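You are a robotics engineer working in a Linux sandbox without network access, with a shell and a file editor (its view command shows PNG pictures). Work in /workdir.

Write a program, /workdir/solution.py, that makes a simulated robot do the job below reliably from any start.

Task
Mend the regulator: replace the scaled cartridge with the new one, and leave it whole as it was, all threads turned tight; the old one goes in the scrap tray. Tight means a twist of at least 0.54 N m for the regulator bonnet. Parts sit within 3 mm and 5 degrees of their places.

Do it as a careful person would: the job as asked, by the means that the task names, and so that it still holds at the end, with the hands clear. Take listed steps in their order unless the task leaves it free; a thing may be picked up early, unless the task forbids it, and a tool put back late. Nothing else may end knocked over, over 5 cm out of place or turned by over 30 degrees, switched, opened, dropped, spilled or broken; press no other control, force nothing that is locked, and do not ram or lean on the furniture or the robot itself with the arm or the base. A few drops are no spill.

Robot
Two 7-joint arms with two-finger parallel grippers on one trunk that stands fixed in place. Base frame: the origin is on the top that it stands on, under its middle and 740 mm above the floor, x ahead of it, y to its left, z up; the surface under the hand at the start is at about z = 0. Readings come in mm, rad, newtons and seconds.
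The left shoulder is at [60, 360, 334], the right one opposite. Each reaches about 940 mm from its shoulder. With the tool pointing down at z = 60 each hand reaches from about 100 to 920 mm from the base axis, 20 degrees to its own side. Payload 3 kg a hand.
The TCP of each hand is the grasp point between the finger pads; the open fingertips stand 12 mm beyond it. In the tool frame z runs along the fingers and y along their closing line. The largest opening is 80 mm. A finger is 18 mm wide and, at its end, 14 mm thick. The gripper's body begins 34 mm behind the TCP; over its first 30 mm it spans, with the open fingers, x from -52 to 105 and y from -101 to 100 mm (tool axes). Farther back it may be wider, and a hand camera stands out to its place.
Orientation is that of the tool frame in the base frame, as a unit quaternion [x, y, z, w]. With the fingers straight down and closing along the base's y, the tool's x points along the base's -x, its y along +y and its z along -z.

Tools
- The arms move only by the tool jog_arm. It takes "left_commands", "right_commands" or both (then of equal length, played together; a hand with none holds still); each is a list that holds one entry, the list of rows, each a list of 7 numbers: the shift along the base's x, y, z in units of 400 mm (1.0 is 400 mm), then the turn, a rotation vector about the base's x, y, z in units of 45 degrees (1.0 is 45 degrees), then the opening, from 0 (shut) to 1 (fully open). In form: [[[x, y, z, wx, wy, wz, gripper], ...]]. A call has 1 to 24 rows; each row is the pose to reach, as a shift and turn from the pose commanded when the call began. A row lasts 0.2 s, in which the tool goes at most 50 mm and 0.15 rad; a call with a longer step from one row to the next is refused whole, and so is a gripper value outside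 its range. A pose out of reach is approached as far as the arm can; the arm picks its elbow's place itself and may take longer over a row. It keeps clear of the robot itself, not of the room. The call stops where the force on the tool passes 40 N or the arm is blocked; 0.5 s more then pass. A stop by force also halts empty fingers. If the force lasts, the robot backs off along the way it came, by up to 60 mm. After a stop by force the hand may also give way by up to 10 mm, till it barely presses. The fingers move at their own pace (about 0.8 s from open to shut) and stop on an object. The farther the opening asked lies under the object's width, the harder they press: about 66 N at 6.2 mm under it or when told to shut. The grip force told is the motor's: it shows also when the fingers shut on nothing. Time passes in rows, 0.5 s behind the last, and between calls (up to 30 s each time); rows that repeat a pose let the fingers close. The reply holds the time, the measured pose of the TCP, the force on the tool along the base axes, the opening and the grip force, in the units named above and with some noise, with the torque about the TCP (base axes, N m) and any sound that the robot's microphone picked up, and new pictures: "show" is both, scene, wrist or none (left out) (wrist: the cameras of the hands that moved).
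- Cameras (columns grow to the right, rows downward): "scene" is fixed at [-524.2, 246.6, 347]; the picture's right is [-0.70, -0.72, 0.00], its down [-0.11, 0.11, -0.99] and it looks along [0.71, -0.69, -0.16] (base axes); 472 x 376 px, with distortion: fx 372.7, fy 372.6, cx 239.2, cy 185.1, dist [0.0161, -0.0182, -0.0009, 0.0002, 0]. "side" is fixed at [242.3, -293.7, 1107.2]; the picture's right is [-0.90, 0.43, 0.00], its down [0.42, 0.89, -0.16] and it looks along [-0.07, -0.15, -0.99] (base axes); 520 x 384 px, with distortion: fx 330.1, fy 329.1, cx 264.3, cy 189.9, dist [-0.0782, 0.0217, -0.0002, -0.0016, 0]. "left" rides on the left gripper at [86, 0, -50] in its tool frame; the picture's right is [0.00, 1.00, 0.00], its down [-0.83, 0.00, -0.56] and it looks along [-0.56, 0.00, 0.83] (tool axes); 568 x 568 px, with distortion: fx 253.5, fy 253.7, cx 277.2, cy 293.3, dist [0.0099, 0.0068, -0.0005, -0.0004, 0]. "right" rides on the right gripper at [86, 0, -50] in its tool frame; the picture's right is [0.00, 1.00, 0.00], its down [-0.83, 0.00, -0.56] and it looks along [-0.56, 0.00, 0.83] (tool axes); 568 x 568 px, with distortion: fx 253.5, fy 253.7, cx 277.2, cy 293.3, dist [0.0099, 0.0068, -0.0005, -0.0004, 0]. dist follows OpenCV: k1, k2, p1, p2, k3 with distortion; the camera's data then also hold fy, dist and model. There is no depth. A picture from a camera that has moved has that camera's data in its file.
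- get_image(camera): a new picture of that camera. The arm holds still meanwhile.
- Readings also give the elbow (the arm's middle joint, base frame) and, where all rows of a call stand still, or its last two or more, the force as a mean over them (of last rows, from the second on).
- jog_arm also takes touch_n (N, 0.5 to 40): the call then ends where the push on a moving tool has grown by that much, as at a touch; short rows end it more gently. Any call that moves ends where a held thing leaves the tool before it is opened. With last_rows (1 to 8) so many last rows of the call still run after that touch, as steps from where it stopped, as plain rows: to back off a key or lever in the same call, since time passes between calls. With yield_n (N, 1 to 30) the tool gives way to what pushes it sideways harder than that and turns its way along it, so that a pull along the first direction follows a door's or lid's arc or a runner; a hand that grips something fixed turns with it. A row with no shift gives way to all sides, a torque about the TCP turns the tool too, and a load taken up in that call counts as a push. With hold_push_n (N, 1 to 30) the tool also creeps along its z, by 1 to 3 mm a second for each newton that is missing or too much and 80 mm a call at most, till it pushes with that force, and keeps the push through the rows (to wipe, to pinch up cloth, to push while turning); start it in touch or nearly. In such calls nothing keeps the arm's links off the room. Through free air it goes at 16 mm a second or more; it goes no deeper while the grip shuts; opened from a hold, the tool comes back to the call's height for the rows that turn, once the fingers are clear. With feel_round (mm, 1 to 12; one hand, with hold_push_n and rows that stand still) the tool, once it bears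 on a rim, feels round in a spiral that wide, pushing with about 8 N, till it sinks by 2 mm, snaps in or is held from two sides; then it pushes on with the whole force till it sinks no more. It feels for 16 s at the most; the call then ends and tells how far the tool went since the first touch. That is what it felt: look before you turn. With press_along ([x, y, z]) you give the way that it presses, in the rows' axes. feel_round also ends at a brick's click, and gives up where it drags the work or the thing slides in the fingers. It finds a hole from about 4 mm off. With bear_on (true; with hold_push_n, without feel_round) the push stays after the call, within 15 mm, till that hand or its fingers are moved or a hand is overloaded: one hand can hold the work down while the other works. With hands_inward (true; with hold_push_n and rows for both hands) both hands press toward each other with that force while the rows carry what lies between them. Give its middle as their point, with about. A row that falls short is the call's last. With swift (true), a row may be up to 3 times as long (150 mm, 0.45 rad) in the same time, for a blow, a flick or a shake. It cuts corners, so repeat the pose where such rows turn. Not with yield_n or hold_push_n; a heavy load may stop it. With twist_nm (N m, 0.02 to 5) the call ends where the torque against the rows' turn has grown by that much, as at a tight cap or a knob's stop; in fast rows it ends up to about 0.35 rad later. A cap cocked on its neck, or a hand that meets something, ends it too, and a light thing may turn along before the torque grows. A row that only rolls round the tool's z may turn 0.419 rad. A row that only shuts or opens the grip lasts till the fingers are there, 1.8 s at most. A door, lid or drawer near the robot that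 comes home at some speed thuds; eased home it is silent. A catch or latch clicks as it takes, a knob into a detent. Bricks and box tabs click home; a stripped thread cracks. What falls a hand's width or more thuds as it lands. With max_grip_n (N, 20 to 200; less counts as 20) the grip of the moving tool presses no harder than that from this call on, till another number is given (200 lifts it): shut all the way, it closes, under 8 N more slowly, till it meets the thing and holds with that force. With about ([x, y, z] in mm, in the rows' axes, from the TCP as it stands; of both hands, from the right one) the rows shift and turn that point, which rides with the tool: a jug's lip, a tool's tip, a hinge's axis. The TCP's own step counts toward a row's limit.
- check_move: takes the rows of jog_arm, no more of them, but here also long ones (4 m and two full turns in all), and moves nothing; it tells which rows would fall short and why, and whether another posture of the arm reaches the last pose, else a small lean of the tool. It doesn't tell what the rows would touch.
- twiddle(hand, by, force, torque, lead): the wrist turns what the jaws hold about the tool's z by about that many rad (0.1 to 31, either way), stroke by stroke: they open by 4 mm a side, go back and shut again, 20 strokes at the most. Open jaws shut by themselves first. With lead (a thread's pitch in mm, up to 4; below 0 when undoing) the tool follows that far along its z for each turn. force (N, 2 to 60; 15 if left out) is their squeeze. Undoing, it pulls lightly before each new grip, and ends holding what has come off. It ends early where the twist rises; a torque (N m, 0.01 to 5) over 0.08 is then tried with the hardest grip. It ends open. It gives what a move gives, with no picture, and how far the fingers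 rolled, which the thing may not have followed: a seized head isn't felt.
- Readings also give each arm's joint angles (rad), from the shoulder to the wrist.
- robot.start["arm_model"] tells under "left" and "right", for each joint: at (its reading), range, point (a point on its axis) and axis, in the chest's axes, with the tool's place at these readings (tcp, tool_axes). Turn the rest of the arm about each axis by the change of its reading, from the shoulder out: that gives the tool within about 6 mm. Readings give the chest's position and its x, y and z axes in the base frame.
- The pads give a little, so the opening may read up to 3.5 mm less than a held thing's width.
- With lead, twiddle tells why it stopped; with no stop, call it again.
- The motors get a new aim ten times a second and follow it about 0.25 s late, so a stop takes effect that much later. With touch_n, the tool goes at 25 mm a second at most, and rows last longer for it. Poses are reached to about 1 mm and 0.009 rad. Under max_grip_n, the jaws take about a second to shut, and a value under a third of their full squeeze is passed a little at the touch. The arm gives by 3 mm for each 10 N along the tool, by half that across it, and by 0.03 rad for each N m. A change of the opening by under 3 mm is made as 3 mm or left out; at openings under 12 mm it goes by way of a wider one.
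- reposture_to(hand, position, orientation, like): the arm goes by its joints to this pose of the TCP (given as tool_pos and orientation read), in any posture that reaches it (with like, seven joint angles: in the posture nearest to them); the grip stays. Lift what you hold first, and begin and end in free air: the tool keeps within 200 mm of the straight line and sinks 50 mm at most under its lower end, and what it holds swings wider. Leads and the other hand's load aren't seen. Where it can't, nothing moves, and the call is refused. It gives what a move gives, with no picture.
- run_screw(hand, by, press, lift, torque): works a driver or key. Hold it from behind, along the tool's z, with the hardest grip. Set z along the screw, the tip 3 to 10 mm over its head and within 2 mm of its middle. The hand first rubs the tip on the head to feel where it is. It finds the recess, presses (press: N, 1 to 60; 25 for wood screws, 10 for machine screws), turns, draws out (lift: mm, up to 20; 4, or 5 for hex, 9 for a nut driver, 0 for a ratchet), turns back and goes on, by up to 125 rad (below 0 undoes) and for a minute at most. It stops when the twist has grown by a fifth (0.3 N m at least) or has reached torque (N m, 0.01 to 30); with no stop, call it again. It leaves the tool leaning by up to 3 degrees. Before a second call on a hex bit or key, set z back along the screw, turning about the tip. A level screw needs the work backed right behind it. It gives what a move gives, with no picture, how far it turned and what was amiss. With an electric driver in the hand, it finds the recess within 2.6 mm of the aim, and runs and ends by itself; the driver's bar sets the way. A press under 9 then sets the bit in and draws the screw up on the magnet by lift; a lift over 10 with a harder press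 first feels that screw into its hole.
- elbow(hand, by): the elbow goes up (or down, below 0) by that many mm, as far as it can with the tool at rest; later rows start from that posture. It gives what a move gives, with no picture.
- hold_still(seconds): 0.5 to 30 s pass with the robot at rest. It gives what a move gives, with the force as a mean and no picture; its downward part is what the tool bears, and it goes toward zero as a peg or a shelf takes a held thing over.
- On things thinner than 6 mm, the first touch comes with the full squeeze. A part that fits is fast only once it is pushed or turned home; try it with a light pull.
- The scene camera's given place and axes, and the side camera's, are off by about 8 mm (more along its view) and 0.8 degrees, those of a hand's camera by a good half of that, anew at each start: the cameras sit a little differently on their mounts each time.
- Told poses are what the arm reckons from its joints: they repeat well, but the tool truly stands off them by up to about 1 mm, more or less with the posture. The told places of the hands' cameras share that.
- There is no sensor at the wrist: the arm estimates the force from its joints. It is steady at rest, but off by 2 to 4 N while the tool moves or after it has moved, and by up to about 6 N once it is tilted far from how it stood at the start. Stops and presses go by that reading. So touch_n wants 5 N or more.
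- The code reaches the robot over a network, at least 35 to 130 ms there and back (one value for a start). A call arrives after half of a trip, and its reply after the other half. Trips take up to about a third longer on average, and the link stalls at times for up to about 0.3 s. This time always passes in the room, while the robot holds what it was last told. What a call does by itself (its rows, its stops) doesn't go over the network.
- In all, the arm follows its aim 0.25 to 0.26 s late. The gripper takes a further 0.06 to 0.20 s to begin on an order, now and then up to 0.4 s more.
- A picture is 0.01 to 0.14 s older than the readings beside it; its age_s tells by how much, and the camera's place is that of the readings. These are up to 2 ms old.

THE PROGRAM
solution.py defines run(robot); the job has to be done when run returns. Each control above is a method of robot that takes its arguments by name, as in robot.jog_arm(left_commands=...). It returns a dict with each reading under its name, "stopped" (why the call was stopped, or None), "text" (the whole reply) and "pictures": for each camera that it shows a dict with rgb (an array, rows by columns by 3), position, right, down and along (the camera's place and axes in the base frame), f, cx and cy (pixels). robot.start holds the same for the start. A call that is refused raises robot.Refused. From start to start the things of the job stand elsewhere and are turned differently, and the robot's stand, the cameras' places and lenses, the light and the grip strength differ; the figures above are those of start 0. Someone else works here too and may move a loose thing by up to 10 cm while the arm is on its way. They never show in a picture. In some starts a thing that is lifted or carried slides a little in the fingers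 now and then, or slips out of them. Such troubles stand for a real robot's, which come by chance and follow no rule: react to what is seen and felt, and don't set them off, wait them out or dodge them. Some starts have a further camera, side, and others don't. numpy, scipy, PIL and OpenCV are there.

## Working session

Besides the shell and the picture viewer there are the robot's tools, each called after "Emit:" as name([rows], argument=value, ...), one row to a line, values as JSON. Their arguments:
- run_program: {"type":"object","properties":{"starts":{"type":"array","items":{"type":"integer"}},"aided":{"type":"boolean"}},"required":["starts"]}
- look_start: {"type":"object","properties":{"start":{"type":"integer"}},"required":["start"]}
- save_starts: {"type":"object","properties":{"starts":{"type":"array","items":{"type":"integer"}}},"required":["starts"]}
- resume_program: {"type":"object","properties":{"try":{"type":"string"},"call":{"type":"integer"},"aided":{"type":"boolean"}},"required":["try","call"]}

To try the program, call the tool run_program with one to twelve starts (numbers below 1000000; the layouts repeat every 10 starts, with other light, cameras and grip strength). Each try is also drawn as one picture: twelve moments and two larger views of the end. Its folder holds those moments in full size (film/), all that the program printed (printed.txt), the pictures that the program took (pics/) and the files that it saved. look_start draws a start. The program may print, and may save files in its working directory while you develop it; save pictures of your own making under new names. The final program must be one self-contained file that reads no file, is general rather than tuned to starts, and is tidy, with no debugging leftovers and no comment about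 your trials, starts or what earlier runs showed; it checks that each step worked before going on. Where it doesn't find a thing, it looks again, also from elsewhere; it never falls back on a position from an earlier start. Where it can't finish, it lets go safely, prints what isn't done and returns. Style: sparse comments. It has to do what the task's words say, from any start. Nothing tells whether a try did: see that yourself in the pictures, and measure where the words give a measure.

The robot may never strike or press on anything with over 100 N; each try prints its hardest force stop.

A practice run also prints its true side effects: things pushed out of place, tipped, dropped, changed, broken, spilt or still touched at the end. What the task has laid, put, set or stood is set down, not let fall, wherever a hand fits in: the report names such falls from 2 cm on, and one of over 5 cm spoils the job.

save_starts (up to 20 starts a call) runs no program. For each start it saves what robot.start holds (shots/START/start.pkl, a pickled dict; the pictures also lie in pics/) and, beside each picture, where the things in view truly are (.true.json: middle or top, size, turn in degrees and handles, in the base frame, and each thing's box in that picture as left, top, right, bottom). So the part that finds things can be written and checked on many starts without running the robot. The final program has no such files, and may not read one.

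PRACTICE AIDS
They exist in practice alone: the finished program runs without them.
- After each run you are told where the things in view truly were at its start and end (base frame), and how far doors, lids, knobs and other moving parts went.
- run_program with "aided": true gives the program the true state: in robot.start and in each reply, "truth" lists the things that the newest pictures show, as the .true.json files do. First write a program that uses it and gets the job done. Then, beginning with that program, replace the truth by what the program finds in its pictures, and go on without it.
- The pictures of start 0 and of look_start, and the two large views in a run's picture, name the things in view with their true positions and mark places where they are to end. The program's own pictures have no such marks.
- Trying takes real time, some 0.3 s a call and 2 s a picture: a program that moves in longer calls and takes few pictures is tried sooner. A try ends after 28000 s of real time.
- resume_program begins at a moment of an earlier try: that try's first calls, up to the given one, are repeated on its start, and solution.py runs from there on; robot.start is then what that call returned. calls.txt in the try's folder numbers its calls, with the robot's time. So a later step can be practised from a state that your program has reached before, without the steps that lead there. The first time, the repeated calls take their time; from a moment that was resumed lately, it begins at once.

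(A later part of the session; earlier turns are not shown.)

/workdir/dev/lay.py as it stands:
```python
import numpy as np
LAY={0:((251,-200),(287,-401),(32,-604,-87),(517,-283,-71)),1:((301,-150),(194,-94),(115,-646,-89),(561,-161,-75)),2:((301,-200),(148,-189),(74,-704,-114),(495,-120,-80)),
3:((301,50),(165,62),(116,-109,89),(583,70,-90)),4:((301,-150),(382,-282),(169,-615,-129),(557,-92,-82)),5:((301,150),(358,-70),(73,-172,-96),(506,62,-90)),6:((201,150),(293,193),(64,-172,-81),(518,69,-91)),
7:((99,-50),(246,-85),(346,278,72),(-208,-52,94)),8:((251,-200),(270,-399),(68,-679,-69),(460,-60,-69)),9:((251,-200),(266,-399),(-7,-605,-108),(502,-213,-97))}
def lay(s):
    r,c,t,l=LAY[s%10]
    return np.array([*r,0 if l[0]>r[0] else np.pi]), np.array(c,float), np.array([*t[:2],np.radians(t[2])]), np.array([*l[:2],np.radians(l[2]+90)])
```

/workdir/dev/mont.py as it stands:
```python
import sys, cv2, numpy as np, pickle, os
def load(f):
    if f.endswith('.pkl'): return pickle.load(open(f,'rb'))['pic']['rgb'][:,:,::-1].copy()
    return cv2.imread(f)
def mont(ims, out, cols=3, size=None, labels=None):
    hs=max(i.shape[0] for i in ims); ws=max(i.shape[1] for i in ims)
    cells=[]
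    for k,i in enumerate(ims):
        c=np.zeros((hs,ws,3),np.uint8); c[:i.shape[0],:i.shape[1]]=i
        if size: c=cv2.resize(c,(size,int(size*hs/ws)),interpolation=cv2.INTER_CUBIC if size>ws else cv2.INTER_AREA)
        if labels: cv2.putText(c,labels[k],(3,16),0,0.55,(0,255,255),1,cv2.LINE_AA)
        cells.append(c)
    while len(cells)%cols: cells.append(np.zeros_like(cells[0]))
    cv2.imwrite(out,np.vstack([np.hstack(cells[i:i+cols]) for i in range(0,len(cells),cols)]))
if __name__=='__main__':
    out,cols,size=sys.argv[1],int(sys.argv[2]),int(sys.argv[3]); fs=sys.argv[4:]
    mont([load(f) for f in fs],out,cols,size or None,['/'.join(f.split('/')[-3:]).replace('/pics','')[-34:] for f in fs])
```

```bash
cd /workdir; cat src/d_1view.py src/d_2things.py src/d_3bench.py
```

```text
# Pictures

def ramp(value, zero, one):
    return np.clip((value - zero) / (one - zero), 0, 1).astype(np.float32)


def disc(radius):
    return cv2.getStructuringElement(cv2.MORPH_ELLIPSE, (2 * int(radius) + 1,) * 2)


def mat_tone(tone):
    """The commonest tone among the greenest of a picture."""
    tones = cv2.GaussianBlur(tone, (0, 0), 2)[::4, ::4].reshape(-1, 3)
    tones = tones[tones[:, 2] > min(3.3, np.median(tones[:, 2]) - 0.1)]
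    mat = np.median(tones[np.argsort(tones[:, 0] + 0.3 * tones[:, 1])[:len(tones) // 40]], 0)
    for _ in range(6):
        away = norm(tones[:, :2] - mat[:2])
        mat = np.median(tones[away < away.min() + 0.09], 0)
    return mat if mat[0] < 0.02 and mat[1] < -0.05 else np.float32([-0.17, -0.23, 4.7])


class View:
    """A hand camera's picture. Colours are judged against the green mat, which cancels light and colour cast."""

    def __init__(self, picture, hand, hands):
        self.hand, self.rgb = hand, np.float32(picture['rgb'])
        self.axes = np.array([picture[key] for key in ('right', 'down', 'along')], float)
        self.focal = np.array([picture['f'], picture.get('fy', picture['f'])])
        self.middle = np.array([picture['cx'], picture['cy']])
        self.lens = np.array(picture.get('dist', np.zeros(5)), float)
        self.tool, self.gap = self.axes.T @ hand.camera_axes, hand.gap
        self.origin = hand.pos + self.tool @ hand.camera_place
        pixels = np.mgrid[1.5:self.rgb.shape[0]:4, 1.5:self.rgb.shape[1]:4][::-1].transpose(1, 2, 0)
        flat = cv2.undistortPoints(((pixels - self.middle) / self.focal).reshape(-1, 1, 2), np.eye(3), self.lens).reshape(pixels.shape)
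        self.rays = unit(flat @ self.axes[:2] + self.axes[2])
        self.clear = self.full_size(~self.on_robot(hands) & (flat[..., 1] < 0.7))
        self.scale = self.focal[0] / self.origin[2]
        self.layers = self.tell_colours()

    def tell_colours(self):
        def closed(image, millimetres):
            return cv2.morphologyEx(image, cv2.MORPH_CLOSE, disc(1 + millimetres * self.scale))
        red, green, blue = np.moveaxis(np.log(cv2.GaussianBlur(self.rgb, (0, 0), 0.7) + 4), 2, 0)
        tone = np.stack([red - green, blue - green, green], 2)
        red, blue, light = np.moveaxis(tone - mat_tone(tone), 2, 0)
        grey = np.log(cv2.GaussianBlur(self.rgb.mean(2), (0, 0), 0.6) + 25)
        fine = (closed(grey, 2.5) + closed(-grey, 2.5)) / (0.72 + self.scale / 2)
        tinted = np.maximum(ramp(np.hypot(red, blue), 0.07, 0.19), ramp(light, -1.5, -2.0))
        thing, wiry = closed(np.maximum(tinted, ramp(fine, 0.09, 0.18)), 2.5), closed(ramp(fine, 0.07, 0.2), 2.5)
        brass, glare = tinted * ramp(red - blue, 0.35, 0.65), ramp(self.rgb[..., 0], 225, 245)
        brass = np.maximum(brass, glare * cv2.dilate(brass, disc(1 + 7 * self.scale)))
        black, white = ramp(light, -0.45, -1.0), tinted * (1 - brass) * ramp(light, -0.15, 0.2)
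        return {'thing': thing, 'mat': 1 - thing, 'wiry': wiry, 'smooth': 1 - wiry, 'black': black, 'lit': 1 - black,
                'white': white, 'dull': 1 - white, 'brass': brass, 'grey': thing * (1 - brass),
                'brown': np.maximum(tinted * ramp(red - blue, 0.13, 0.27), black),
                'motley': closed(np.max([ramp(blue - red, 0.2, 0.45), ramp(light, -0.2, -0.7) * tinted, brass], 0), 8)}

    def project(self, points, mount=None):
        """Pixels of points, with the error of the camera's mount taken out."""
        mount = self.hand.mount if mount is None else mount
        local = ((points - self.origin) @ self.axes.T - mount[:3]) @ Rotation.from_rotvec(mount[3:] / 300).as_matrix()
        x, y = np.clip(np.moveaxis(local[..., :2], -1, 0) / np.maximum(local[..., 2], 1e-3), -1.6, 1.6)
        k1, k2, p1, p2, k3 = self.lens
        r2 = x * x + y * y
        scale = 1 + r2 * (k1 + r2 * (k2 + r2 * k3))
        return np.stack([x * scale + 2 * p1 * x * y + p2 * (r2 + 2 * x * x),
                         y * scale + 2 * p2 * x * y + p1 * (r2 + 2 * y * y)], -1) * self.focal + self.middle

    def full_size(self, mask):
        return cv2.resize(np.float32(mask), self.rgb.shape[1::-1])

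    def on_robot(self, hands):
        """Which rays meet the robot itself or what it holds."""
        post = np.linspace((0, 0, 100), (-180, 0, 1000), 30)
        balls = [np.c_[post, np.full(30, 28)], [[0, 0, 30, 58], [25, 0, 95, 42], [-35, 0, 95, 42], [-80, 0, 95, 42]]]
        for hand in hands:
            arm = hand.arm
            balls.append(np.c_[arm.balls(hand.q)[0], arm.radius][~arm.load & ~arm.finger])
            balls.append([[*at(arm.shoulder, 60) - [back, 0, 0], 88] for back in (0, 70)])
            for side in (-1, 1):
                finger = [(0, side * (hand.gap / 2 + out), z) for out, z in ((6, 4), (8, -9), (14, -22), (20, -34))]
                balls.append(np.c_[hand.pos + finger @ hand.rot.T, [13, 14, 15, 17]])
            if hand.part:
                along = np.linspace(8, hand.part.height - 8, 5)[:, None] - hand.part.hold
                balls.append(np.c_[hand.pos + (hand.grasp.point + along * hand.grasp.axis) @ hand.rot.T, np.full(5, hand.part.radius + 5)])
        balls = np.vstack(balls)
        centres = balls[:, :3] - self.origin
        keep = norm(centres) > balls[:, 3] + 22
        return (self.rays @ centres[keep].T > np.sqrt(norm(centres[keep]) ** 2 - balls[keep, 3] ** 2)).any(2)

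    def sample(self, image, pixels):
        """The image at the pixels, which are rows of points; 0 outside it."""
        rows = np.float32(pixels)
        return np.vstack([cv2.remap(image, rows[i:i + 30000], None, cv2.INTER_LINEAR) for i in range(0, len(rows), 30000)])

    def edges(self, points, outward, reach, inner, outer, masked=True):
        """Looks along each outward direction for the step from the inner layer to the outer; gives places, directions and weights."""
        pixels = self.project(points)
        ways = unit(self.project(points + outward) - pixels)
        steps = np.arange(-reach - 3, reach + 3.1, 0.25)
        lines = pixels[:, None] + steps[:, None] * ways[:, None]
        inside, outside, clear = (np.cumsum(self.sample(image, lines), 1) for image in (self.layers[inner], self.layers[outer], self.clear))
        contrast = (inside[:, 12:-12] - inside[:, :-24]) * (outside[:, 24:] - outside[:, 12:-12]) / 144
        if masked:
            contrast *= clear[:, 24:] - clear[:, :-24] > 23
        best = np.argmax(contrast - 0.1 * abs(steps[12:-12]) / reach, 1)
        return pixels + (steps[12 + best, None] + 0.125) * ways, ways, ramp(contrast.max(1), 0.25, 0.6)

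    def pads(self):
        """Points on the edges of the black finger pads, and their outward directions."""
        sides = [((9, 2.5, 9.3), (9, 7.5, 9.3), (0, 0, 1)), ((-9, 2.5, -4.9), (-9, 7.5, -4.9), (0, 0, -1)),
                 ((9, 8.8, -3), (9, 8.8, 8), (0, 1, 0)), ((5, 8.7, -4.9), (-6, 8.7, -4.9), (0, 1, 0)),
                 ((-9, 0.4, -4), (-9, 0.4, -1), (0, -1, 0))]
        points = np.vstack([np.linspace(a, b, 5) for a, b, _ in sides]) + [0, self.gap / 2, 0]
        outward = np.repeat([way for _, _, way in sides], 5, 0)
        points, outward = (np.vstack([half, half * [1, -1, 1]]) for half in (points, outward))
        return self.origin + (points - self.hand.camera_place) @ self.tool.T, outward @ self.tool.T


def find_mount(views):
    """Sets the error of a hand camera's mount from where the pads stand in its pictures."""
    def likeness(mount):
        return sum(way * view.sample(view.layers['lit'], view.project(points + 2 * way * outward, mount)[None]).sum()
                   for view, (points, outward) in zip(views, rims) for way in (-1, 1))
    rims, hand = [view.pads() for view in views], views[0].hand
    hand.mount = max((np.array([x, y, z, 0, 0, 0.]) for x in range(-16, 17, 2) for y in range(-16, 17, 2) for z in range(-24, 25, 6)), key=likeness)
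    for reach in (6, 4, 2):
        found = [view.edges(*rim, reach, 'black', 'lit', False) for view, rim in zip(views, rims)]

        def misses(mount):
            return np.concatenate([weights * np.arcsinh(((view.project(points, mount) - pixels) * ways).sum(1))
                                   for view, (points, _), (pixels, ways, weights) in zip(views, rims, found)])
        hand.mount = least_squares(lambda mount: np.r_[misses(mount) / len(views) ** 0.5, mount / [4, 4, 8, 1.2, 1.2, 1.5]],
                                   hand.mount, loss='soft_l1').x


# What the things look like. A look gives, for a view and some poses, groups of points with the layer expected there.

def lattice(xs, ys, z):
    return np.array([(x, y, z) for x in xs for y in ys], float)


def border(half_x, half_y, z, count, share=0.9):
    """Points along the sides of a rectangle, and their outward directions."""
    along = np.linspace(-share, share, count)
    sides = [(lattice([way * half_x], along * half_y, z), (way, 0, 0)) for way in (-1, 1)]
    sides += [(lattice(along[::2] * half_x, [way * half_y], z), (0, way, 0)) for way in (-1, 1)]
    return np.vstack([points for points, _ in sides]), np.vstack([np.tile(way, (len(points), 1)) for points, way in sides])


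def rigid_look(*groups):
    def look(view, poses):
        return [(layer, points @ spin(poses[:, 2]).transpose(0, 2, 1) + (poses * [1, 1, 0])[:, None]) for layer, points in groups]
    return look


def on_leaflet(points):
    """Points of the leaflet's sloping face, given from its middle, upward and sideways."""
    return points[:, :1] * [0.451, 0, 0.892] + points * [0, 1, 0] + [-29, 0, 132.5]


REGULATOR_LOOK = rigid_look(('brass', np.vstack([lattice([0], (-80, -60, -35, 35, 60, 80), 48), [(0, 0, z) for z in (70, 100, 125)]])),
                            ('grey', lattice((-34, 34), (-120, -90, -60, 60, 90, 120), 5)), ('mat', border(56, 146, 3, 7)[0]))
TRAY_LOOK = rigid_look(('grey', border(42, 57, 20, 5)[0]), ('thing', lattice((-20, 20), (-30, 0, 30), 4)), ('mat', border(58, 73, 20, 5)[0]))
LEAFLET_LOOK = rigid_look(('white', on_leaflet(border(135, 197, 0, 7)[0])), ('dull', on_leaflet(border(162, 224, 0, 7)[0])),
                          ('mat', lattice([-112], np.linspace(-200, 200, 7), 0)))


def plate_rim(view, pose):
    points, outward = border(45, 130, 5, 40, 0.96)
    points, outward = placed(points, pose), outward @ spin(pose[2]).T
    points[((view.origin - points) * outward).sum(1) > 0, 2] = 0
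    return points, outward


def leaflet_rim(view, pose):
    points, outward = border(148.5, 210, 0, 30)
    return placed(on_leaflet(points), pose), (on_leaflet(points + outward) - on_leaflet(points)) @ spin(pose[2]).T


def contrast(part):
    """The layers inside and outside a part's outline."""
    return ('wiry', 'smooth') if part is SPRING else ('thing', 'mat')


@lru_cache(None)
def silhouettes(part, distance):
    """Points spread evenly over a part's outline, and their outward directions, for each angle between its axis (x) and the line
    of sight (in the plane of x and y); they are counted from its middle."""
    rings = np.vstack([np.linspace(a, b, int(2 * norm(np.subtract(a, b))) + 2) for a, b in zip(part.profile, part.profile[1:])])
    surface = (rings[:, None, :1] - part.height / 2) * [1, 0, 0] + rings[:, None, 1:] * axis_of(np.arange(120) * TURN / 120, 0)[:, [2, 0, 1]]
    points, outward = [], []
    for angle in np.arange(0, np.pi + 0.01, SIGHT_STEP):
        plane, shade = np.array([axis_of(angle - UPRIGHT, 0), UP]), np.zeros((400, 600), np.uint8)
        flat = 5 * surface @ plane.T / (1 + surface @ axis_of(angle, 0) / distance)[..., None] + (300, 200)
        for ring in np.int32(np.round(flat)):
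            cv2.fillConvexPoly(shade, ring, 1)
        shade = cv2.morphologyEx(shade, cv2.MORPH_CLOSE, disc(3))
        contour = max(cv2.findContours(shade, cv2.RETR_EXTERNAL, cv2.CHAIN_APPROX_NONE)[0], key=len)[:, 0]
        picks = np.arange(72) * len(contour) // 72
        points.append(surface.reshape(-1, 3)[cKDTree(flat.reshape(-1, 2)).query(contour[picks])[1]])
        outward.append(unit((np.roll(contour, -8, 0) - np.roll(contour, 8, 0))[picks] @ [[0, 1.0], [-1, 0]]) @ plane)
    return np.array(points), np.array(outward)


def round_rim(part, stance, stride=1):
    """A part's outline as a view sees it, and its outward directions; a pose is that of its held point."""
    def rim(view, poses):
        axis = axis_of(poses[..., 2], stance[0])
        middle = poses * [1, 1, 0] + stance[1] * UP + (part.height / 2 - part.hold) * axis
        sight = middle - view.origin
        points, outward = silhouettes(part, min((125, 220, 450), key=lambda distance: abs(np.log(distance / norm(sight).mean()))))
        across = unit(np.cross(sight, axis) + 1e-6 * view.axes[0])
        frame = np.stack([axis, np.cross(axis, across), across], -2)
        angle = np.round(np.arccos(np.clip((unit(sight) * axis).sum(-1), -1, 1)) / SIGHT_STEP).astype(int)
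        return middle[..., None, :] + points[angle, ::stride] @ frame, outward[angle, ::stride] @ frame
    return rim


def round_look(part, stance):
    rim = round_rim(part, stance, 4)

    def look(view, poses):
        points, outward = rim(view, poses)
        core = (points[:, ::3] + 2 * points.mean(1, keepdims=True)) / 3
        groups = [('unknown', np.hstack([points - 3 * outward, core])), (part.colour, points - 4 * outward), ('ground', points + 4 * outward)]
        if part is NEW:
            groups.append(('brass', (poses * [1, 1, 0] + stance[1] * UP)[:, None] + 3 * outward[:, ::5]))
        return groups
    return look


def match(views, look, poses):
    """How well the views together agree with a thing at each of the poses, from 0 to 1."""
    hits = seen = 0
    for view in views:
        groups = [(layer, view.project(points)) for layer, points in look(view, poses)]
        clear = [view.sample(view.clear, pixels) for _, pixels in groups]
        hits = hits + np.array([(view.sample(view.layers[layer], pixels) * free).mean(1) for (layer, pixels), free in zip(groups, clear)])
        seen = seen + np.array([free.mean(1) for free in clear])
    return (hits / (seen + 0.15 * np.maximum(1 - seen, 0) + 1e-6)).prod(0) * ramp(seen.mean(0), 0.3, 0.85)


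def search(views, look, places, yaws):
    """The best score and pose among these places and yaws."""
    best = 0.0, np.zeros(3)
    for yaw in yaws if len(places) else ():
        poses = np.c_[places, np.full(len(places), yaw)]
        scores = match(views, look, poses)
        best = max(best, (scores.max(), poses[scores.argmax()]), key=lambda found: found[0])
    return best


def grid(centre, reach, step):
    line = np.arange(-reach, reach + 0.1, step)
    return np.stack(np.meshgrid(line + centre[0], line + centre[1], indexing='ij'), -1)


def trace(views, rim, pose, layers, reaches):
    """Fits a thing's pose to the step between two layers at its rim; also gives the share of the rim that agrees."""
    scale = np.array([1, 1, 50, 1.0])
    start = state = np.r_[pose, 0] * scale
    for reach in reaches:
        pose = (state / scale)[:3]
        rims = [rim(view, pose) for view in views]
        own = [(points - at(pose, 0)) @ spin(pose[2]) for points, _ in rims]
        found = [view.edges(*seen, reach, *layers) for view, seen in zip(views, rims)]
        weights = np.concatenate([weights for _, _, weights in found])

        def misses(state):
            return np.concatenate([((view.project(placed(points, state / scale)) - pixels) * ways).sum(1) + state[3]
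                                   for view, points, (pixels, ways, _) in zip(views, own, found)])
        state = least_squares(lambda state: np.r_[weights * np.arcsinh(misses(state) / max(0.7, reach / 4)), (state - start) / [20, 20, 20, 1]],
                              state, loss='soft_l1').x
    return (state / scale)[:3], np.mean(weights * (abs(misses(state)) < 2))


def find_part(views, part, stances, places, yaws=np.arange(24) * TURN / 24):
    """The best score and Place for a part, with its held point over one of these places."""
    best = 0.0, None
    near = [cv2.dilate(view.layers['unknown'] * view.clear, disc(1 + 22 * view.scale)) for view in views]
    for stance in stances:
        upright, points = stance[0] == UPRIGHT, np.insert(places, 2, stance[1], 1)[:, None]
        likely = places[np.max([view.sample(image, view.project(points))[:, 0] for view, image in zip(views, near)], 0) > 0.7]
        look = round_look(part, stance)
        score, pose = search(views, look, likely, [0] if upright else yaws)
        if score > 0.15:
            score, pose = search(views, look, grid(pose, 4, 1).reshape(-1, 2), [0] if upright else pose[2] + np.linspace(-0.2, 0.2, 7))
        if score > best[0]:
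            best = score, Place(pose[:2], pose[2], *stance)
    return best


class Bench:
    """What is known of the bench and the things on it. places holds the loose parts, also those in the regulator."""
    CELL = 8

    def __init__(self, hands):
        self.fixed = {'stand': stand_shape([hand.arm for hand in hands])}
        self.cells = grid((200, 0), 1000, self.CELL)
        self.bare, self.seen = np.zeros((2, 2, *self.cells.shape[:2]), bool)
        self.regulator = self.tray = self.leaflet = self.top = self.clutter = None
        self.places, self.stack, self.missing = {}, set(), {}

    @property
    def shapes(self):
        shapes = {**self.fixed, **{part.name: part_shape(part, place) for part, place in self.places.items()}}
        if self.regulator is not None:
            shapes['regulator'] = union(regulator_shape(self.regulator), *(shapes.pop(part.name) for part in self.stack))
            shapes['walls'] = walls_shape(self.regulator)
        if self.tray is not None:
            shapes['tray'] = box(self.tray, (-51, -66, 0), (51, 66, 26))
        if self.leaflet is not None:
            shapes['leaflet'] = leaflet_shape(self.leaflet)
        return shapes

    def apart(self, places, but=()):
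        """How far places on the bench are from the known things."""
        return union(*(shape for name, shape in self.shapes.items() if name not in but))(np.insert(places, 2, 15, -1))

    def inside(self, mask):
        """How deep each cell lies in a mask."""
        return cv2.distanceTransform(np.uint8(mask), cv2.DIST_L2, 3) * self.CELL

    def lookup(self, table, places):
        cell = np.clip(np.round((places[..., :2] - self.cells[0, 0]) / self.CELL).astype(int), 0, len(table) - 1)
        return table[cell[..., 0], cell[..., 1]]

    def put(self, part, place):
        self.take(part)
        self.places[part] = place

    def seat(self, part, foot):
        self.put(part, Place(self.regulator[:2], 0.0, UPRIGHT, foot + part.hold))
        self.stack.add(part)

    def take(self, part):
        self.places.pop(part, None)
        self.missing.pop(part, None)
        self.stack.discard(part)

    def height(self, part):
        """How high a part's held point is when it rests on the bench the way it does now."""
        return part.hold if self.places[part].rise == UPRIGHT else self.places[part].z

    def foot(self, part):
        return self.places[part].z - part.hold if part in self.stack else np.inf

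    def lose(self, part, xy):
        """A part that is lost over the regulator counts as standing high on it."""
        self.take(part)
        if norm(xy - self.regulator[:2]) < 45:
            self.seat(part, part.seat + 30)
        self.missing[part] = xy

    def carve(self, views):
        """Notes where the views show that there is nothing on the mat, and nothing a little above it."""
        for view, (level, z) in product(views, enumerate((0, 22))):
            pixels = view.project(np.insert(self.cells, 2, z, 2))
            self.bare[level] |= view.sample(cv2.erode(view.layers['mat'] * view.clear, disc(1)), pixels) > 0.6
            self.seen[level] |= view.sample(view.clear, pixels) > 0.5

    def read(self, views):
        """Maps the bare mat and looks for the large things; True if all of them are found."""
        self.regulator = self.tray = self.leaflet = None
        self.carve(views)
        _, labels, stats, _ = cv2.connectedComponentsWithStats(cv2.morphologyEx(np.uint8(self.bare[0]), cv2.MORPH_OPEN, disc(2)))
        areas = stats[1:, cv2.CC_STAT_AREA]
        if not len(areas):
            return False
        mat = np.uint8(np.isin(labels, 1 + np.nonzero(areas > 0.15 * areas.max())[0]))
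        self.top = cv2.fillConvexPoly(np.zeros_like(mat), cv2.convexHull(cv2.findNonZero(mat)), 1) > 0
        depth = self.inside(self.top & ~self.bare[0]) * self.seen[0]

        def find(look, deep, yaws, least):
            score, pose = search(views, look, self.cells[(depth > deep) & (self.apart(self.cells, ['walls']) > 30)], yaws)
            near = grid(pose, 8, 4).reshape(-1, 2)
            return search(views, look, near, pose[2] + np.linspace(-0.1, 0.1, 5))[1] if score > least else None
        self.regulator = find(REGULATOR_LOOK, 25, np.arange(24) * np.pi / 24 - np.pi / 2, 0.36)
        self.leaflet = find(LEAFLET_LOOK, 50, np.arange(48) * TURN / 48, 0.25)
        if self.leaflet is not None:
            self.leaflet = trace(views, leaflet_rim, self.leaflet, ('white', 'mat'), (12, 6, 4))[0]
            if self.regulator is not None and (self.leaflet - self.regulator)[:2] @ axis_of(self.regulator[2], 0)[:2] < 0:
                self.regulator[2] += np.pi
        self.tray = find(TRAY_LOOK, 25, np.arange(12) * np.pi / 12, 0.55)
        return all(pose is not None for pose in (self.regulator, self.tray, self.leaflet))

    def note_clutter(self, views):
        """Whatever else covers the mat, in all views so far, counts as a low obstacle."""
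        if 'clutter' not in self.fixed:
            self.clutter = self.top & (self.apart(self.cells) > 20) & (norm(self.cells - self.places[NEW].xy) > 60)
        self.carve(views)
        self.clutter = binary_opening(self.clutter & ~self.bare.all(0), np.ones((2, 2)))
        side = self.inside(~self.clutter) - self.inside(self.clutter) + self.CELL * (self.clutter - 0.5)
        self.fixed['clutter'] = lambda p: prism(self.lookup(side, p), p[..., 2] - 28)

    def see_regulator(self, views):
        """Places the regulator more closely by its base plate."""
        places = grid(self.regulator, 16, 2).reshape(-1, 2)
        _, pose = search(views, REGULATOR_LOOK, places, self.regulator[2] + np.linspace(-0.1, 0.1, 5))
        pose, share = trace(views, plate_rim, pose, ('grey', 'mat'), (14, 8, 4, 3))
        if share < 0.15 or norm(pose[:2] - self.regulator[:2]) > 25:
            raise Trouble('the regulator is not seen clearly')
        self.move_regulator(pose)

    def move_regulator(self, pose):
        self.regulator = pose
        for part in self.stack:
            self.places[part] = self.places[part]._replace(xy=pose[:2])

    def see_tray(self, view):
        places = grid(self.tray, 132, 4).reshape(-1, 2)
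        score, pose = search([view], TRAY_LOOK, places, self.tray[2] + np.linspace(-0.75, 0.75, 13))
        if score < 0.3:
            raise Trouble('the scrap tray is not where it was')
        self.tray = pose

    def explain(self, view, part):
        """Tells in a view the things that are unknown, or may be the part, from the ground on which it may show."""
        heights = np.r_[0:80:10, 80:min(280, view.origin[2] - 30):25][:, None, None, None]
        points = view.origin + view.rays * (heights - view.origin[2]) / np.minimum(view.rays[..., 2:], -0.05)
        met = {name: shape(points) < 2 for name, shape in self.shapes.items() if name != part.name}
        off = ~self.lookup(self.top, points[0])
        covered = view.full_size(np.any(list(met.values()), (0, 1)) | off)
        hidden = view.full_size(np.any([hits[4 if name == 'leaflet' else 1:].any(0) for name, hits in met.items()], 0) | off)
        body, ground = (view.layers[name] for name in contrast(part))
        unknown = np.maximum(body * (1 - covered), view.layers[part.colour] * (1 - hidden))
        view.layers['unknown'] = cv2.morphologyEx(unknown, cv2.MORPH_OPEN, disc(0.5 + 4.5 * view.scale))
        view.layers['ground'] = np.maximum(ground, 0.7 * np.maximum(hidden, covered * (1 - unknown)))

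    def seek(self, part, views, near, reach, stances, *yaws):
        """The best score and Place for a part within reach of a place on the bench."""
        for view in views:
            self.explain(view, part)
        places = grid(near, reach, 4).reshape(-1, 2)
        places = places[self.lookup(self.top, places)]
        return find_part(views, part, stances, places[self.apart(places, [part.name]) > -8], *yaws)

    def is_bare(self, view, xy):
        pixels = view.project(np.insert(grid(xy, 40, 5), 2, 0, -1))
        return (view.sample(view.layers['thing'] * view.clear, pixels) > 0.95).mean() < 0.12

    def spots(self, hands):
        """Places to park a part, those first that have the most free room round them for these hands."""
        shapes = self.shapes
        cells = self.cells[::2, ::2][((self.inside(self.bare.all(0)) > 60) & (self.apart(self.cells) > 60))[::2, ::2]]
        tall = union(*(shapes[name] for name in ('stand', 'walls', 'leaflet') if name in shapes))
        ease = [tall(np.insert(cells, 2, 150, 1)) - 110, self.apart(cells) - 10, self.lookup(self.inside(self.top), cells)]
        for hand in hands:
            reach = norm(cells - hand.arm.shoulder[:2])
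            ease += [reach - 260, 800 - reach]
        return cells[np.argsort(norm(cells - self.regulator[:2]) / 10 - np.minimum(np.min(ease, 0), 115))]
```

```bash
cd /workdir; cat dev/hooks.py dev/drop.py; cat dev/data.py
```

```text
# ---------------- development hooks ----------------
import pickle as _pk, time as _tm, traceback as _tb, inspect as _in
np.set_printoptions(precision=2, suppress=True, linewidth=220)
SEEN = {}
_LOG = open('log.txt', 'w', buffering=1)
_print = print
EVENTS = []
def log(*a): _print(*a, file=_LOG)
def event(*a): log('!!', *a); EVENTS.append(' '.join(map(str, a))[:170])
def print(*a): event('PRINT', *a)
class Spy:
    def __init__(s, robot):
        s._r = robot; s.start = robot.start; s.Refused = robot.Refused; s.n = 0; s.k = 0; s.last = dict(robot.start); s.t0 = _tm.process_time(); s.held = {}
        s.see(robot.start)
        _pk.dump(robot.start, open('p00.pkl', 'wb'))
    def see(s, r):
        t = r.get('truth') or []
        for x in (t['things'] if isinstance(t, dict) else t):
            if x['name'] == 'scrap tray' and 'top' not in x: continue
            old = SEEN.get(x['name']); c = np.array(x.get('centre', x.get('top')))
            near = min(norm(c - s.last[h+'_tool_pos']) for h in ('left', 'right'))
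            if old and near > 45 and x['name'] not in s.held and norm(c - old.get('centre', old.get('top'))) > 3 and old.get('near', 99) > 45:
                event(s.n, 'MOVED', x['name'], old.get('centre', old.get('top')), c, x.get('tilt'))
            SEEN[x['name']] = {**x, 'near': near, 'n': s.n}
    def __getattr__(s, name):
        def f(**kw):
            s.n += 1
            who = '>'.join(fr.function for fr in reversed(_in.stack(0)[1:10]) if fr.function not in ('call', 'jog', 'run', 'shift', 'toward', '<module>', 'f', '_run', 'main', 'step', 'attempt', '<genexpr>', '<lambda>', '_run_code', '_run_module_as_main', 'set_opening', 'look', 'look_round'))
            cpu = _tm.process_time() - s.t0
            try: r = getattr(s._r, name)(**kw)
            except Exception as e:
                s.n -= 1; s.t0 = _tm.process_time()
                event(s.n, who[-30:], 'REFUSED', e); log('    ', kw.get('hand'), s.last.get(kw.get('hand', '')+'_joint angles'), np.round(kw.get('like', []), 3).tolist()); raise
            s.t0 = _tm.process_time()
            if name == 'get_image':
                s.k += 1; s.see(r)
                _pk.dump({'pic': r['pictures'][kw['camera']], 'cam': kw['camera'], 'read': {k: v for k, v in s.last.items() if k not in ('pictures', 'truth')}, 'truth': r.get('truth'), 'seen': SEEN, 'who': who}, open('p%02d.pkl' % s.k, 'wb'))
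                log(s.n, who[-40:], 'PIC p%02d' % s.k, 'cpu%.1f' % cpu if cpu > 1 else ''); return r
            s.last.update(r); s.see(r)
            h = kw.get('hand') or ('left' if 'left_commands' in kw else 'right')
            R = Rotation.from_quat(r[h+'_orientation']).as_matrix()
            extra = [x for x in r['text'].split('\n') if x and not x.startswith(('head ', 'left_', 'right_', 'chest', 'clock', 'left joints', 'right joints', 'stops so far', 'stopped', 'head pan'))]
            dev = 'dev %.2f' % abs(np.array(r[h+'_joint angles']) - kw['like']).max() if 'like' in kw else ''
            held, now = '', {}
            if r[h+'_finger_force'] > 10:
                for k, t in SEEN.items():
                    if 'centre' in t and ('cartridge' in k or 'regulator' in k) and t['n'] == s.n:
                        d = np.array(t['centre']) - r[h+'_tool_pos']
                        if norm(d) < 36 and abs(t['size'][0] - {0: 40, 1: 24, 2: 54}[int(np.searchsorted([20, 29], r[h+'_finger_gap']))]) < 3:
                            held += '[%s %s t%s]' % (k[-6:], np.round(d @ R, 0), t.get('tilt')); now[k] = d @ R
                            if k in s.held and norm(now[k] - s.held[k]) > 2.2 and 'screw' not in who: event(s.n, who[-25:], 'SLID', k, s.held[k], now[k], 't', t.get('tilt'))
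            s.held = now
            stop = str(r['stopped'] or '')
            if stop and 'as much as was asked' not in stop and 'by the amount asked' not in stop: event(s.n, who[-25:], stop[:130])
            if extra: event(s.n, who[-25:], extra)
            log(s.n, who[-40:], h[0], 't%.0f' % r['clock'], 'cpu%.1f' % cpu if cpu > 1 else '', r[h+'_tool_pos'], 'y%.1f' % np.degrees(np.arctan2(-R[0,1], R[1,1])), 'F', r[h+'_force'], 'T', r[h+'_ft_torque'][2], 'g', r[h+'_finger_gap'], dev, held, 'STOP' if stop else '')
            return r
        return f
_init = Trouble.__init__
def _ti(s, *a): _init(s, *a); event(SPY[0].n, 'TROUBLE', a[0]) if not isinstance(s, Refusal) else None
Trouble.__init__ = _ti
def _wrap(obj, name, fmt):
    f = getattr(obj, name) if not isinstance(obj, dict) else obj[name]
    def g(*a, **k):
        r = f(*a, **k); log('   #', name, *fmt(r, *a)); return r
    setattr(obj, name, g) if not isinstance(obj, dict) else obj.__setitem__(name, g)
def _tr(part):
    t = [v for k, v in SEEN.items() if part.name.replace('old', 'scaled') in k]
    return ('true', t[0].get('centre'), t[0].get('tilt'), t[0].get('yaw')) if t else ()
_wrap(globals(), 'find_part', lambda r, v, part, *a: (part.name, '%.2f' % r[0], r[1] and np.r_[r[1].xy, r[1].yaw, r[1].rise], *_tr(part)))
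_wrap(globals(), 'trace', lambda r, *a: (r[0], '%.2f' % r[1]))
_wrap(Job, 'station', lambda r, s, hand, pos, *a: (hand.name[0], pos, 'yaw %.2f lean %.2f sweep %.1f room %.0f' % r[2:]))
_wrap(Bench, 'read', lambda r, s, *a: (r, s.regulator, s.tray, s.leaflet))
_wrap(Bench, 'see_tray', lambda r, s, *a: (r, s.tray))
SPY = []
_run = run
def run(robot):
    SPY.append(Spy(robot))
    try: _run(SPY[0]); event('END t%.0f calls %d cpu %.0f' % (SPY[0].last['clock'], SPY[0].n, _tm.process_time()))
    except Exception as e: log(_tb.format_exc()); event('EXC', repr(e), [f.name for f in _tb.extract_tb(e.__traceback__)][-5:])
    for e in EVENTS[-6:]: _print(e)

# ---------------- practice only: lets go of each carried part once ----------------
_DONE = set(); _RNG = []; WHICH = globals().get('WHICH', ('take_bonnet_off', 'take_spring_out', 'scrap_old', 'fit_new', 'fit', 'screw_on'))
def _step_name():
    names = [f.function for f in _in.stack(0)]
    return next((n for n in ('take_bonnet_off', 'take_spring_out', 'scrap_old', 'fit_new', 'screw_on', 'fit') if n in names), None)
def _maybe(hand, way, chance):
    if not _RNG: _RNG.append(np.random.default_rng(int(np.asarray(hand.robot.start['pictures']['left']['rgb'], int).sum())))
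    name = _step_name()
    if hand.part and name in WHICH and name not in _DONE and _RNG[0].random() < chance:
        _DONE.add(name); event(SPY[0].n, 'INJECT', hand.part.name, hand.pos)
        way = np.array(way, float); n = 4; wait = _RNG[0].integers(0, 3)
        rows = [[*map(float, way * (k + 1) / n / 400), 0, 0, 0, 0 if k < wait else (hand.gap + 9) / 80] for k in range(n)]
        r = hand.robot.jog_arm(**{hand.name + '_commands': [rows]}); hand.readings.update(r); hand.aim, hand.aim_rot = hand.pos, hand.rot
        hand.robot.hold_still(seconds=2)
        hand.set_opening(0)
_hstep = Hand.step
def _hs(hand, planner, q):
    way = hand.arm.pose(q)[0] - hand.pos
    _maybe(hand, unit(way) * min(norm(way), 110), 0.5)
    return _hstep(hand, planner, q)
Hand.step = _hs
_jrise = Job.rise
def _jr(job, hand):
    if hand.part and hand.pos[2] < 140:
        hand.go(at(hand.aim, 140), hand.aim_rot, within=5)
        _maybe(hand, (0, 0, 70), 0.3)
    return _jrise(job, hand)
Job.rise = _jr
_jfind = Job.find
def _jf(job, part, near):
    try: _jfind(job, part, near)
    finally:
        p = job.bench.places.get(part); t = [v for k, v in SEEN.items() if part.name.replace('old', 'scaled') in k and 'spanner' not in k][0]
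        event(SPY[0].n, 'FIND', part.name, p and np.round(at(p.xy, p.z) + (part.height / 2 - part.hold) * axis_of(p.yaw, p.rise)), p and '%.1f' % p.rise, 'true', t['centre'], t['tilt'], 'n', t['n'], 'rel', np.round((t['centre'] - at(job.bench.regulator, 0)) @ spin(job.bench.regulator[2])))
Job.find = _jf
import sys, glob, pickle, time, re, types, numpy as np
sys.path.insert(0,'/workdir/dev')
for _f in ['a_head','b_plan','c_hand']+[x.split('/')[-1][:-3] for x in sorted(glob.glob('/workdir/src/d_*.py'))]:
    exec(compile(open(f'/workdir/src/{_f}.py').read(), _f, 'exec'))
from lay import lay
np.set_printoptions(precision=2, suppress=True, linewidth=200)
class Run:
    def __init__(s, d, most=60):
        s.d = d; s.n = int(d.split('start')[-1]); s.reg, s.new, s.tray, s.leaf = lay(s.n)
        s.start = pickle.load(open(glob.glob(d+'/p00*.pkl')[0], 'rb'))
        s.readings = dict(s.start); robot = types.SimpleNamespace(start=s.start)
        s.hands = {h: Hand(robot, h, s.readings) for h in ('right', 'left')}
        s.files = sorted([f for f in glob.glob(d+'/p*.pkl') if 'p00' not in f], key=lambda f: int(re.findall(r'p(\d+)\.pkl', f)[0]))
        s.recs = [pickle.load(open(f, 'rb')) for f in s.files[:most]]
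    def view(s, i):
        r = s.recs[i]; s.readings.update(r['read'])
        return View(r['pic'], s.hands[r['cam']], list(s.hands.values()))
    def start_view(s, cam):
        s.readings.update(s.start)
        return View(s.start['pictures'][cam], s.hands[cam], list(s.hands.values()))
    def idx(s, word): return [i for i, r in enumerate(s.recs) if word in r['who']]
    def true(s, i, name):
        for t in s.recs[i]['truth'] or []:
            if name in t['name']: return t
def runs(*pats):
    for p in pats or ('009*', '011*'):
        for d in sorted(glob.glob('/workdir/runs/'+p)): yield Run(d)
def big(v, k=2): return cv2.resize(np.ascontiguousarray(v.rgb[:, :, ::-1].astype(np.uint8)), None, fx=k, fy=k, interpolation=cv2.INTER_CUBIC)
def dots(im, v, pts, col=(0,255,255), k=2, r=1):
    for p in v.project(np.array(pts, float).reshape(-1, 3)):
        if np.isfinite(p).all() and abs(p).max() < 3000: cv2.circle(im, tuple((((p+.5)*k-.5)*16).astype(int)), r*16, col, -1, cv2.LINE_AA, 4)
def crop(im, v, c, half, k=2):
    u = (v.project(np.array(c, float))*k).astype(int); pad = cv2.copyMakeBorder(im, *[3000]*4, cv2.BORDER_CONSTANT)
    u = np.clip(u, -2000, 3000) + 3000
    return pad[u[1]-half:u[1]+half, u[0]-half:u[0]+half].copy()
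from mont import mont
def calibrate(r):
    for cam in ('right', 'left'):
        find_mount([r.start_view(cam)] + [r.view(i) for i in r.idx('survey') if r.recs[i]['cam'] == cam])
def tactile(r):
    L = [l for l in open(r.d + '/log.txt') if 'unscrew>grip' in l]
    P = np.array([eval(re.search(r'\[[^\]]*\]', l).group(0)) for l in L[3:]])
    return P[:, :2].mean(0) if len(P) else np.zeros(2)
def setdowns(r):
    out={}
    try: L=open(r.d+'/log.txt').read().split('\n')
    except: return out
    for l in L:
        if 'park>set_down>feel' in l and 'STOP' in l and not l.startswith('!!'):
            g=float(re.search(r' g ([\d.]+)',l).group(1)); out['bonnet' if g>29 else 'spring']=np.array(eval(re.search(r'\[[^\]]*\]', l).group(0)))[:2]
    return out
def rebuild(r):
    """Bench as the survey gave it."""
    calibrate(r); H=list(r.hands.values()); b=Bench(H)
    V=[r.start_view(c) for c in ("right","left")]+[r.view(i) for i in r.idx("survey")][:4]; b.read(V); b.V=V
    for p in (OLD,SPRING,BONNET): b.seat(p,p.seat)
    b.put(NEW,Place(r.new,0,UPRIGHT,53.5)); b.note_clutter(V); return b
NAMES={NEW:'new cartridge',OLD:'scaled cartridge',SPRING:'regulator spring',BONNET:'regulator bonnet'}
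def sync(r,i,b,target):
    """Puts the parts where they were last truly seen."""
    seen=r.recs[i]['seen']
    for p,nm in NAMES.items():
        b.take(p); t=seen.get(nm)
        if p is target or not t: continue
        c=np.array(t['centre'])
        if norm(c[:2]-b.regulator[:2])<10: b.seat(p,p.seat)
        elif t.get('tilt',0)<20 and c[2]<50: b.put(p,Place(c[:2],0,UPRIGHT,p.hold))
def middle(part,place): return at(place.xy,place.z)+(part.height/2-part.hold)*axis_of(place.yaw,place.rise)
```

```bash
cd /workdir; for s in 41 43 42; do echo == $s; grep '^!!' runs/015_start$s/log.txt | cut -c1-210; tail -12 runs/015_start$s/printed.txt | cut -c1-250; done
```

```text
== 41
!! 82 INJECT spring [243.1 -98.5 293. ]
!! 83 MOVED new cartridge [194.0, -94.0, 28.0] [ 157. -133.   18.] 80
!! 83 k>visit>travel>_hs>_maybe ['heard: thud']
!! 84 MOVED regulator spring [182.0, -76.0, 13.0] [172. -68.  13.] 90
!! 85 TROUBLE the spring slipped out of the fingers
!! 98 FIND spring [172. -68.  12.] 0.0 true [172.0, -68.0, 13.0] 90 n 98 rel [-129.   82.   13.]
!! 113 INJECT old cartridge [ 300.4 -149.8  215. ]
!! 114 d>visit>travel>_hs>_maybe ['heard: thud']
!! 116 TROUBLE the old cartridge slipped out of the fingers
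!! 144 FIND old cartridge [ 155. -133.   18.] 0.2 true [293.0, -138.0, 88.0] 75 n 144 rel [-8. 12. 88.]
!! 163 scrap_old>visit>travel>_hs REFUSED it found no way there; nothing moved
!! 182 TROUBLE the new cartridge is not where it was
!! 237 TROUBLE the new cartridge is not to be seen
!! 237 FIND new cartridge None None true [105.0, -653.0, 22.0] 80 n 237 rel [-196. -503.   22.]
!! 292 TROUBLE the new cartridge is not to be seen
!! 292 FIND new cartridge None None true [105.0, -653.0, 22.0] 80 n 292 rel [-196. -503.   22.]
!! 346 TROUBLE the new cartridge is not to be seen
!! 346 FIND new cartridge None None true [105.0, -653.0, 22.0] 80 n 346 rel [-196. -503.   22.]
!! PRINT Stopped, as the new cartridge is not to be seen. Not done: fit the new cartridge; fit the spring; screw the bonnet on tight; move the hands clear.
!! END t739 calls 346 cpu 115
292 TROUBLE the new cartridge is not to be seen
292 FIND new cartridge None None true [105.0, -653.0, 22.0] 80 n 292 rel [-196. -503.   22.]
346 TROUBLE the new cartridge is not to be seen
346 FIND new cartridge None None true [105.0, -653.0, 22.0] 80 n 346 rel [-196. -503.   22.]
PRINT Stopped, as the new cartridge is not to be seen. Not done: fit the new cartridge; fit the spring; screw the bonnet on tight; move the hands clear.
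END t739 calls 346 cpu 115
== 43
!! 65 INJECT bonnet [301.4  49.9 214.9]
!! 66 MOVED tool rest [451.0, -310.0, 10.0] [ 458. -327.   10.] 0
!! 66 k>visit>travel>_hs>_maybe ['heard: thud, thud']
!! 67 MOVED regulator bonnet [432.0, -262.0, 44.0] [ 485. -261.   22.] 103
!! 67 MOVED bonnet spanner [452.0, -311.0, 22.0] [ 455. -322.   22.] 2
!! 68 TROUBLE the bonnet slipped out of the fingers
!! 82 FIND bonnet [ 486. -261.   21.] -0.2 true [485.0, -261.0, 22.0] 103 n 82 rel [ 184. -311.   22.]
!! 93 INJECT spring [410.9 187.  275.6]
!! 94 k>visit>travel>_hs>_maybe ['heard: thud']
!! 95 MOVED regulator spring [464.0, 278.0, 13.0] [465. 292.  13.] 90
!! 96 TROUBLE the spring slipped out of the fingers
!! 105 FIND spring [465. 291.  12.] 0.0 true [465.0, 292.0, 13.0] 90 n 105 rel [163. 242.  13.]
!! 113 INJECT old cartridge [300.5  50.4 215.3]
!! 114 MOVED new cartridge [165.0, 62.0, 28.0] [126.  76.  28.] 0
!! 114 d>visit>travel>_hs>_maybe ['heard: thud']
!! 116 TROUBLE the old cartridge slipped out of the fingers
!! 128 FIND old cartridge [125.  76.  28.] 1.6 true [237.0, 112.0, 18.0] 80 n 128 rel [-64.  62.  18.]
!! 151 scrap_old>set_down>feel stopped in row 3 (right hand): the force on the tool passed its limit at 40 N (the readings are from after the stop); the commande
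!! 157 TROUBLE the new cartridge is not where it was
!! 229 TROUBLE the new cartridge is not to be seen
!! 229 FIND new cartridge None None true [112.0, -88.0, 32.0] 0 n 229 rel [-189. -138.   32.]
!! 292 TROUBLE the new cartridge is not to be seen
!! 292 FIND new cartridge None None true [112.0, -88.0, 32.0] 0 n 292 rel [-189. -138.   32.]
!! 393 TROUBLE the new cartridge is not to be seen
!! 393 FIND new cartridge None None true [112.0, -88.0, 32.0] 0 n 393 rel [-189. -138.   32.]
!! PRINT Stopped, as the new cartridge is not to be seen. Not done: fit the new cartridge; fit the spring; screw the bonnet on tight; move the hands clear.
!! END t807 calls 393 cpu 146
292 TROUBLE the new cartridge is not to be seen
292 FIND new cartridge None None true [112.0, -88.0, 32.0] 0 n 292 rel [-189. -138.   32.]
393 TROUBLE the new cartridge is not to be seen
393 FIND new cartridge None None true [112.0, -88.0, 32.0] 0 n 393 rel [-189. -138.   32.]
PRINT Stopped, as the new cartridge is not to be seen. Not done: fit the new cartridge; fit the spring; screw the bonnet on tight; move the hands clear.
END t807 calls 393 cpu 146
== 42
!! 64 INJECT bonnet [275.2 -98.3 226.1]
!! 65 k>visit>travel>_hs>_maybe ['heard: thud']
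!! 66 MOVED regulator bonnet [372.0, 101.0, 33.0] [378. 107.  22.] 103
!! 67 TROUBLE the bonnet slipped out of the fingers
!! 77 FIND bonnet [377. 107.  21.] -0.2 true [378.0, 107.0, 22.0] 103 n 77 rel [ 78. 307.  22.]
!! 85 INJECT spring [ 300.8 -200.1  215.3]
!! 86 k>visit>travel>_hs>_maybe ['heard: thud']
!! 88 TROUBLE the spring slipped out of the fingers
!! 92 MOVED regulator spring [301.0, -200.0, 99.0] [ 260. -168.   27.] 0
!! 101 FIND spring [ 263. -166.   21.] 1.6 true [260.0, -168.0, 27.0] 0 n 101 rel [-41.  32.  27.]
!! 116 INJECT old cartridge [ 300.9 -200.4  215.1]
!! 117 d>visit>travel>_hs>_maybe ['heard: thud, thud']
!! 118 MOVED scaled cartridge [149.0, -285.0, 18.0] [ 143. -287.   18.] 80
!! 119 TROUBLE the old cartridge slipped out of the fingers
!! 132 FIND old cartridge [ 144. -288.   18.] 0.2 true [143.0, -287.0, 18.0] 80 n 132 rel [-158.  -87.   18.]
!! 132 TROUBLE the old cartridge is out of clear reach
!! 148 FIND old cartridge [ 144. -288.   18.] 0.2 true [143.0, -287.0, 18.0] 80 n 148 rel [-158.  -87.   18.]
!! 148 TROUBLE the old cartridge is out of clear reach
!! 159 _jf>find>visit>travel>_hs REFUSED it found no way there; nothing moved
!! 196 FIND old cartridge [ 143. -287.   18.] 0.2 true [143.0, -287.0, 18.0] 80 n 196 rel [-158.  -87.   18.]
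!! 196 TROUBLE the old cartridge is out of clear reach
!! 220 FIND old cartridge [ 144. -289.   18.] 0.2 true [143.0, -287.0, 18.0] 80 n 220 rel [-158.  -87.   18.]
!! 220 TROUBLE the old cartridge is out of clear reach
!! PRINT Stopped, as the old cartridge is out of clear reach. Not done: put the old cartridge in the scrap tray; fit the new cartridge; fit the spring; screw the bonnet on tight; move the hands clear.
!! END t482 calls 220 cpu 93
196 FIND old cartridge [ 143. -287.   18.] 0.2 true [143.0, -287.0, 18.0] 80 n 196 rel [-158.  -87.   18.]
196 TROUBLE the old cartridge is out of clear reach
220 FIND old cartridge [ 144. -289.   18.] 0.2 true [143.0, -287.0, 18.0] 80 n 220 rel [-158.  -87.   18.]
220 TROUBLE the old cartridge is out of clear reach
PRINT Stopped, as the old cartridge is out of clear reach. Not done: put the old cartridge in the scrap tray; fit the new cartridge; fit the spring; screw the bonnet on t
END t482 calls 220 cpu 93
```

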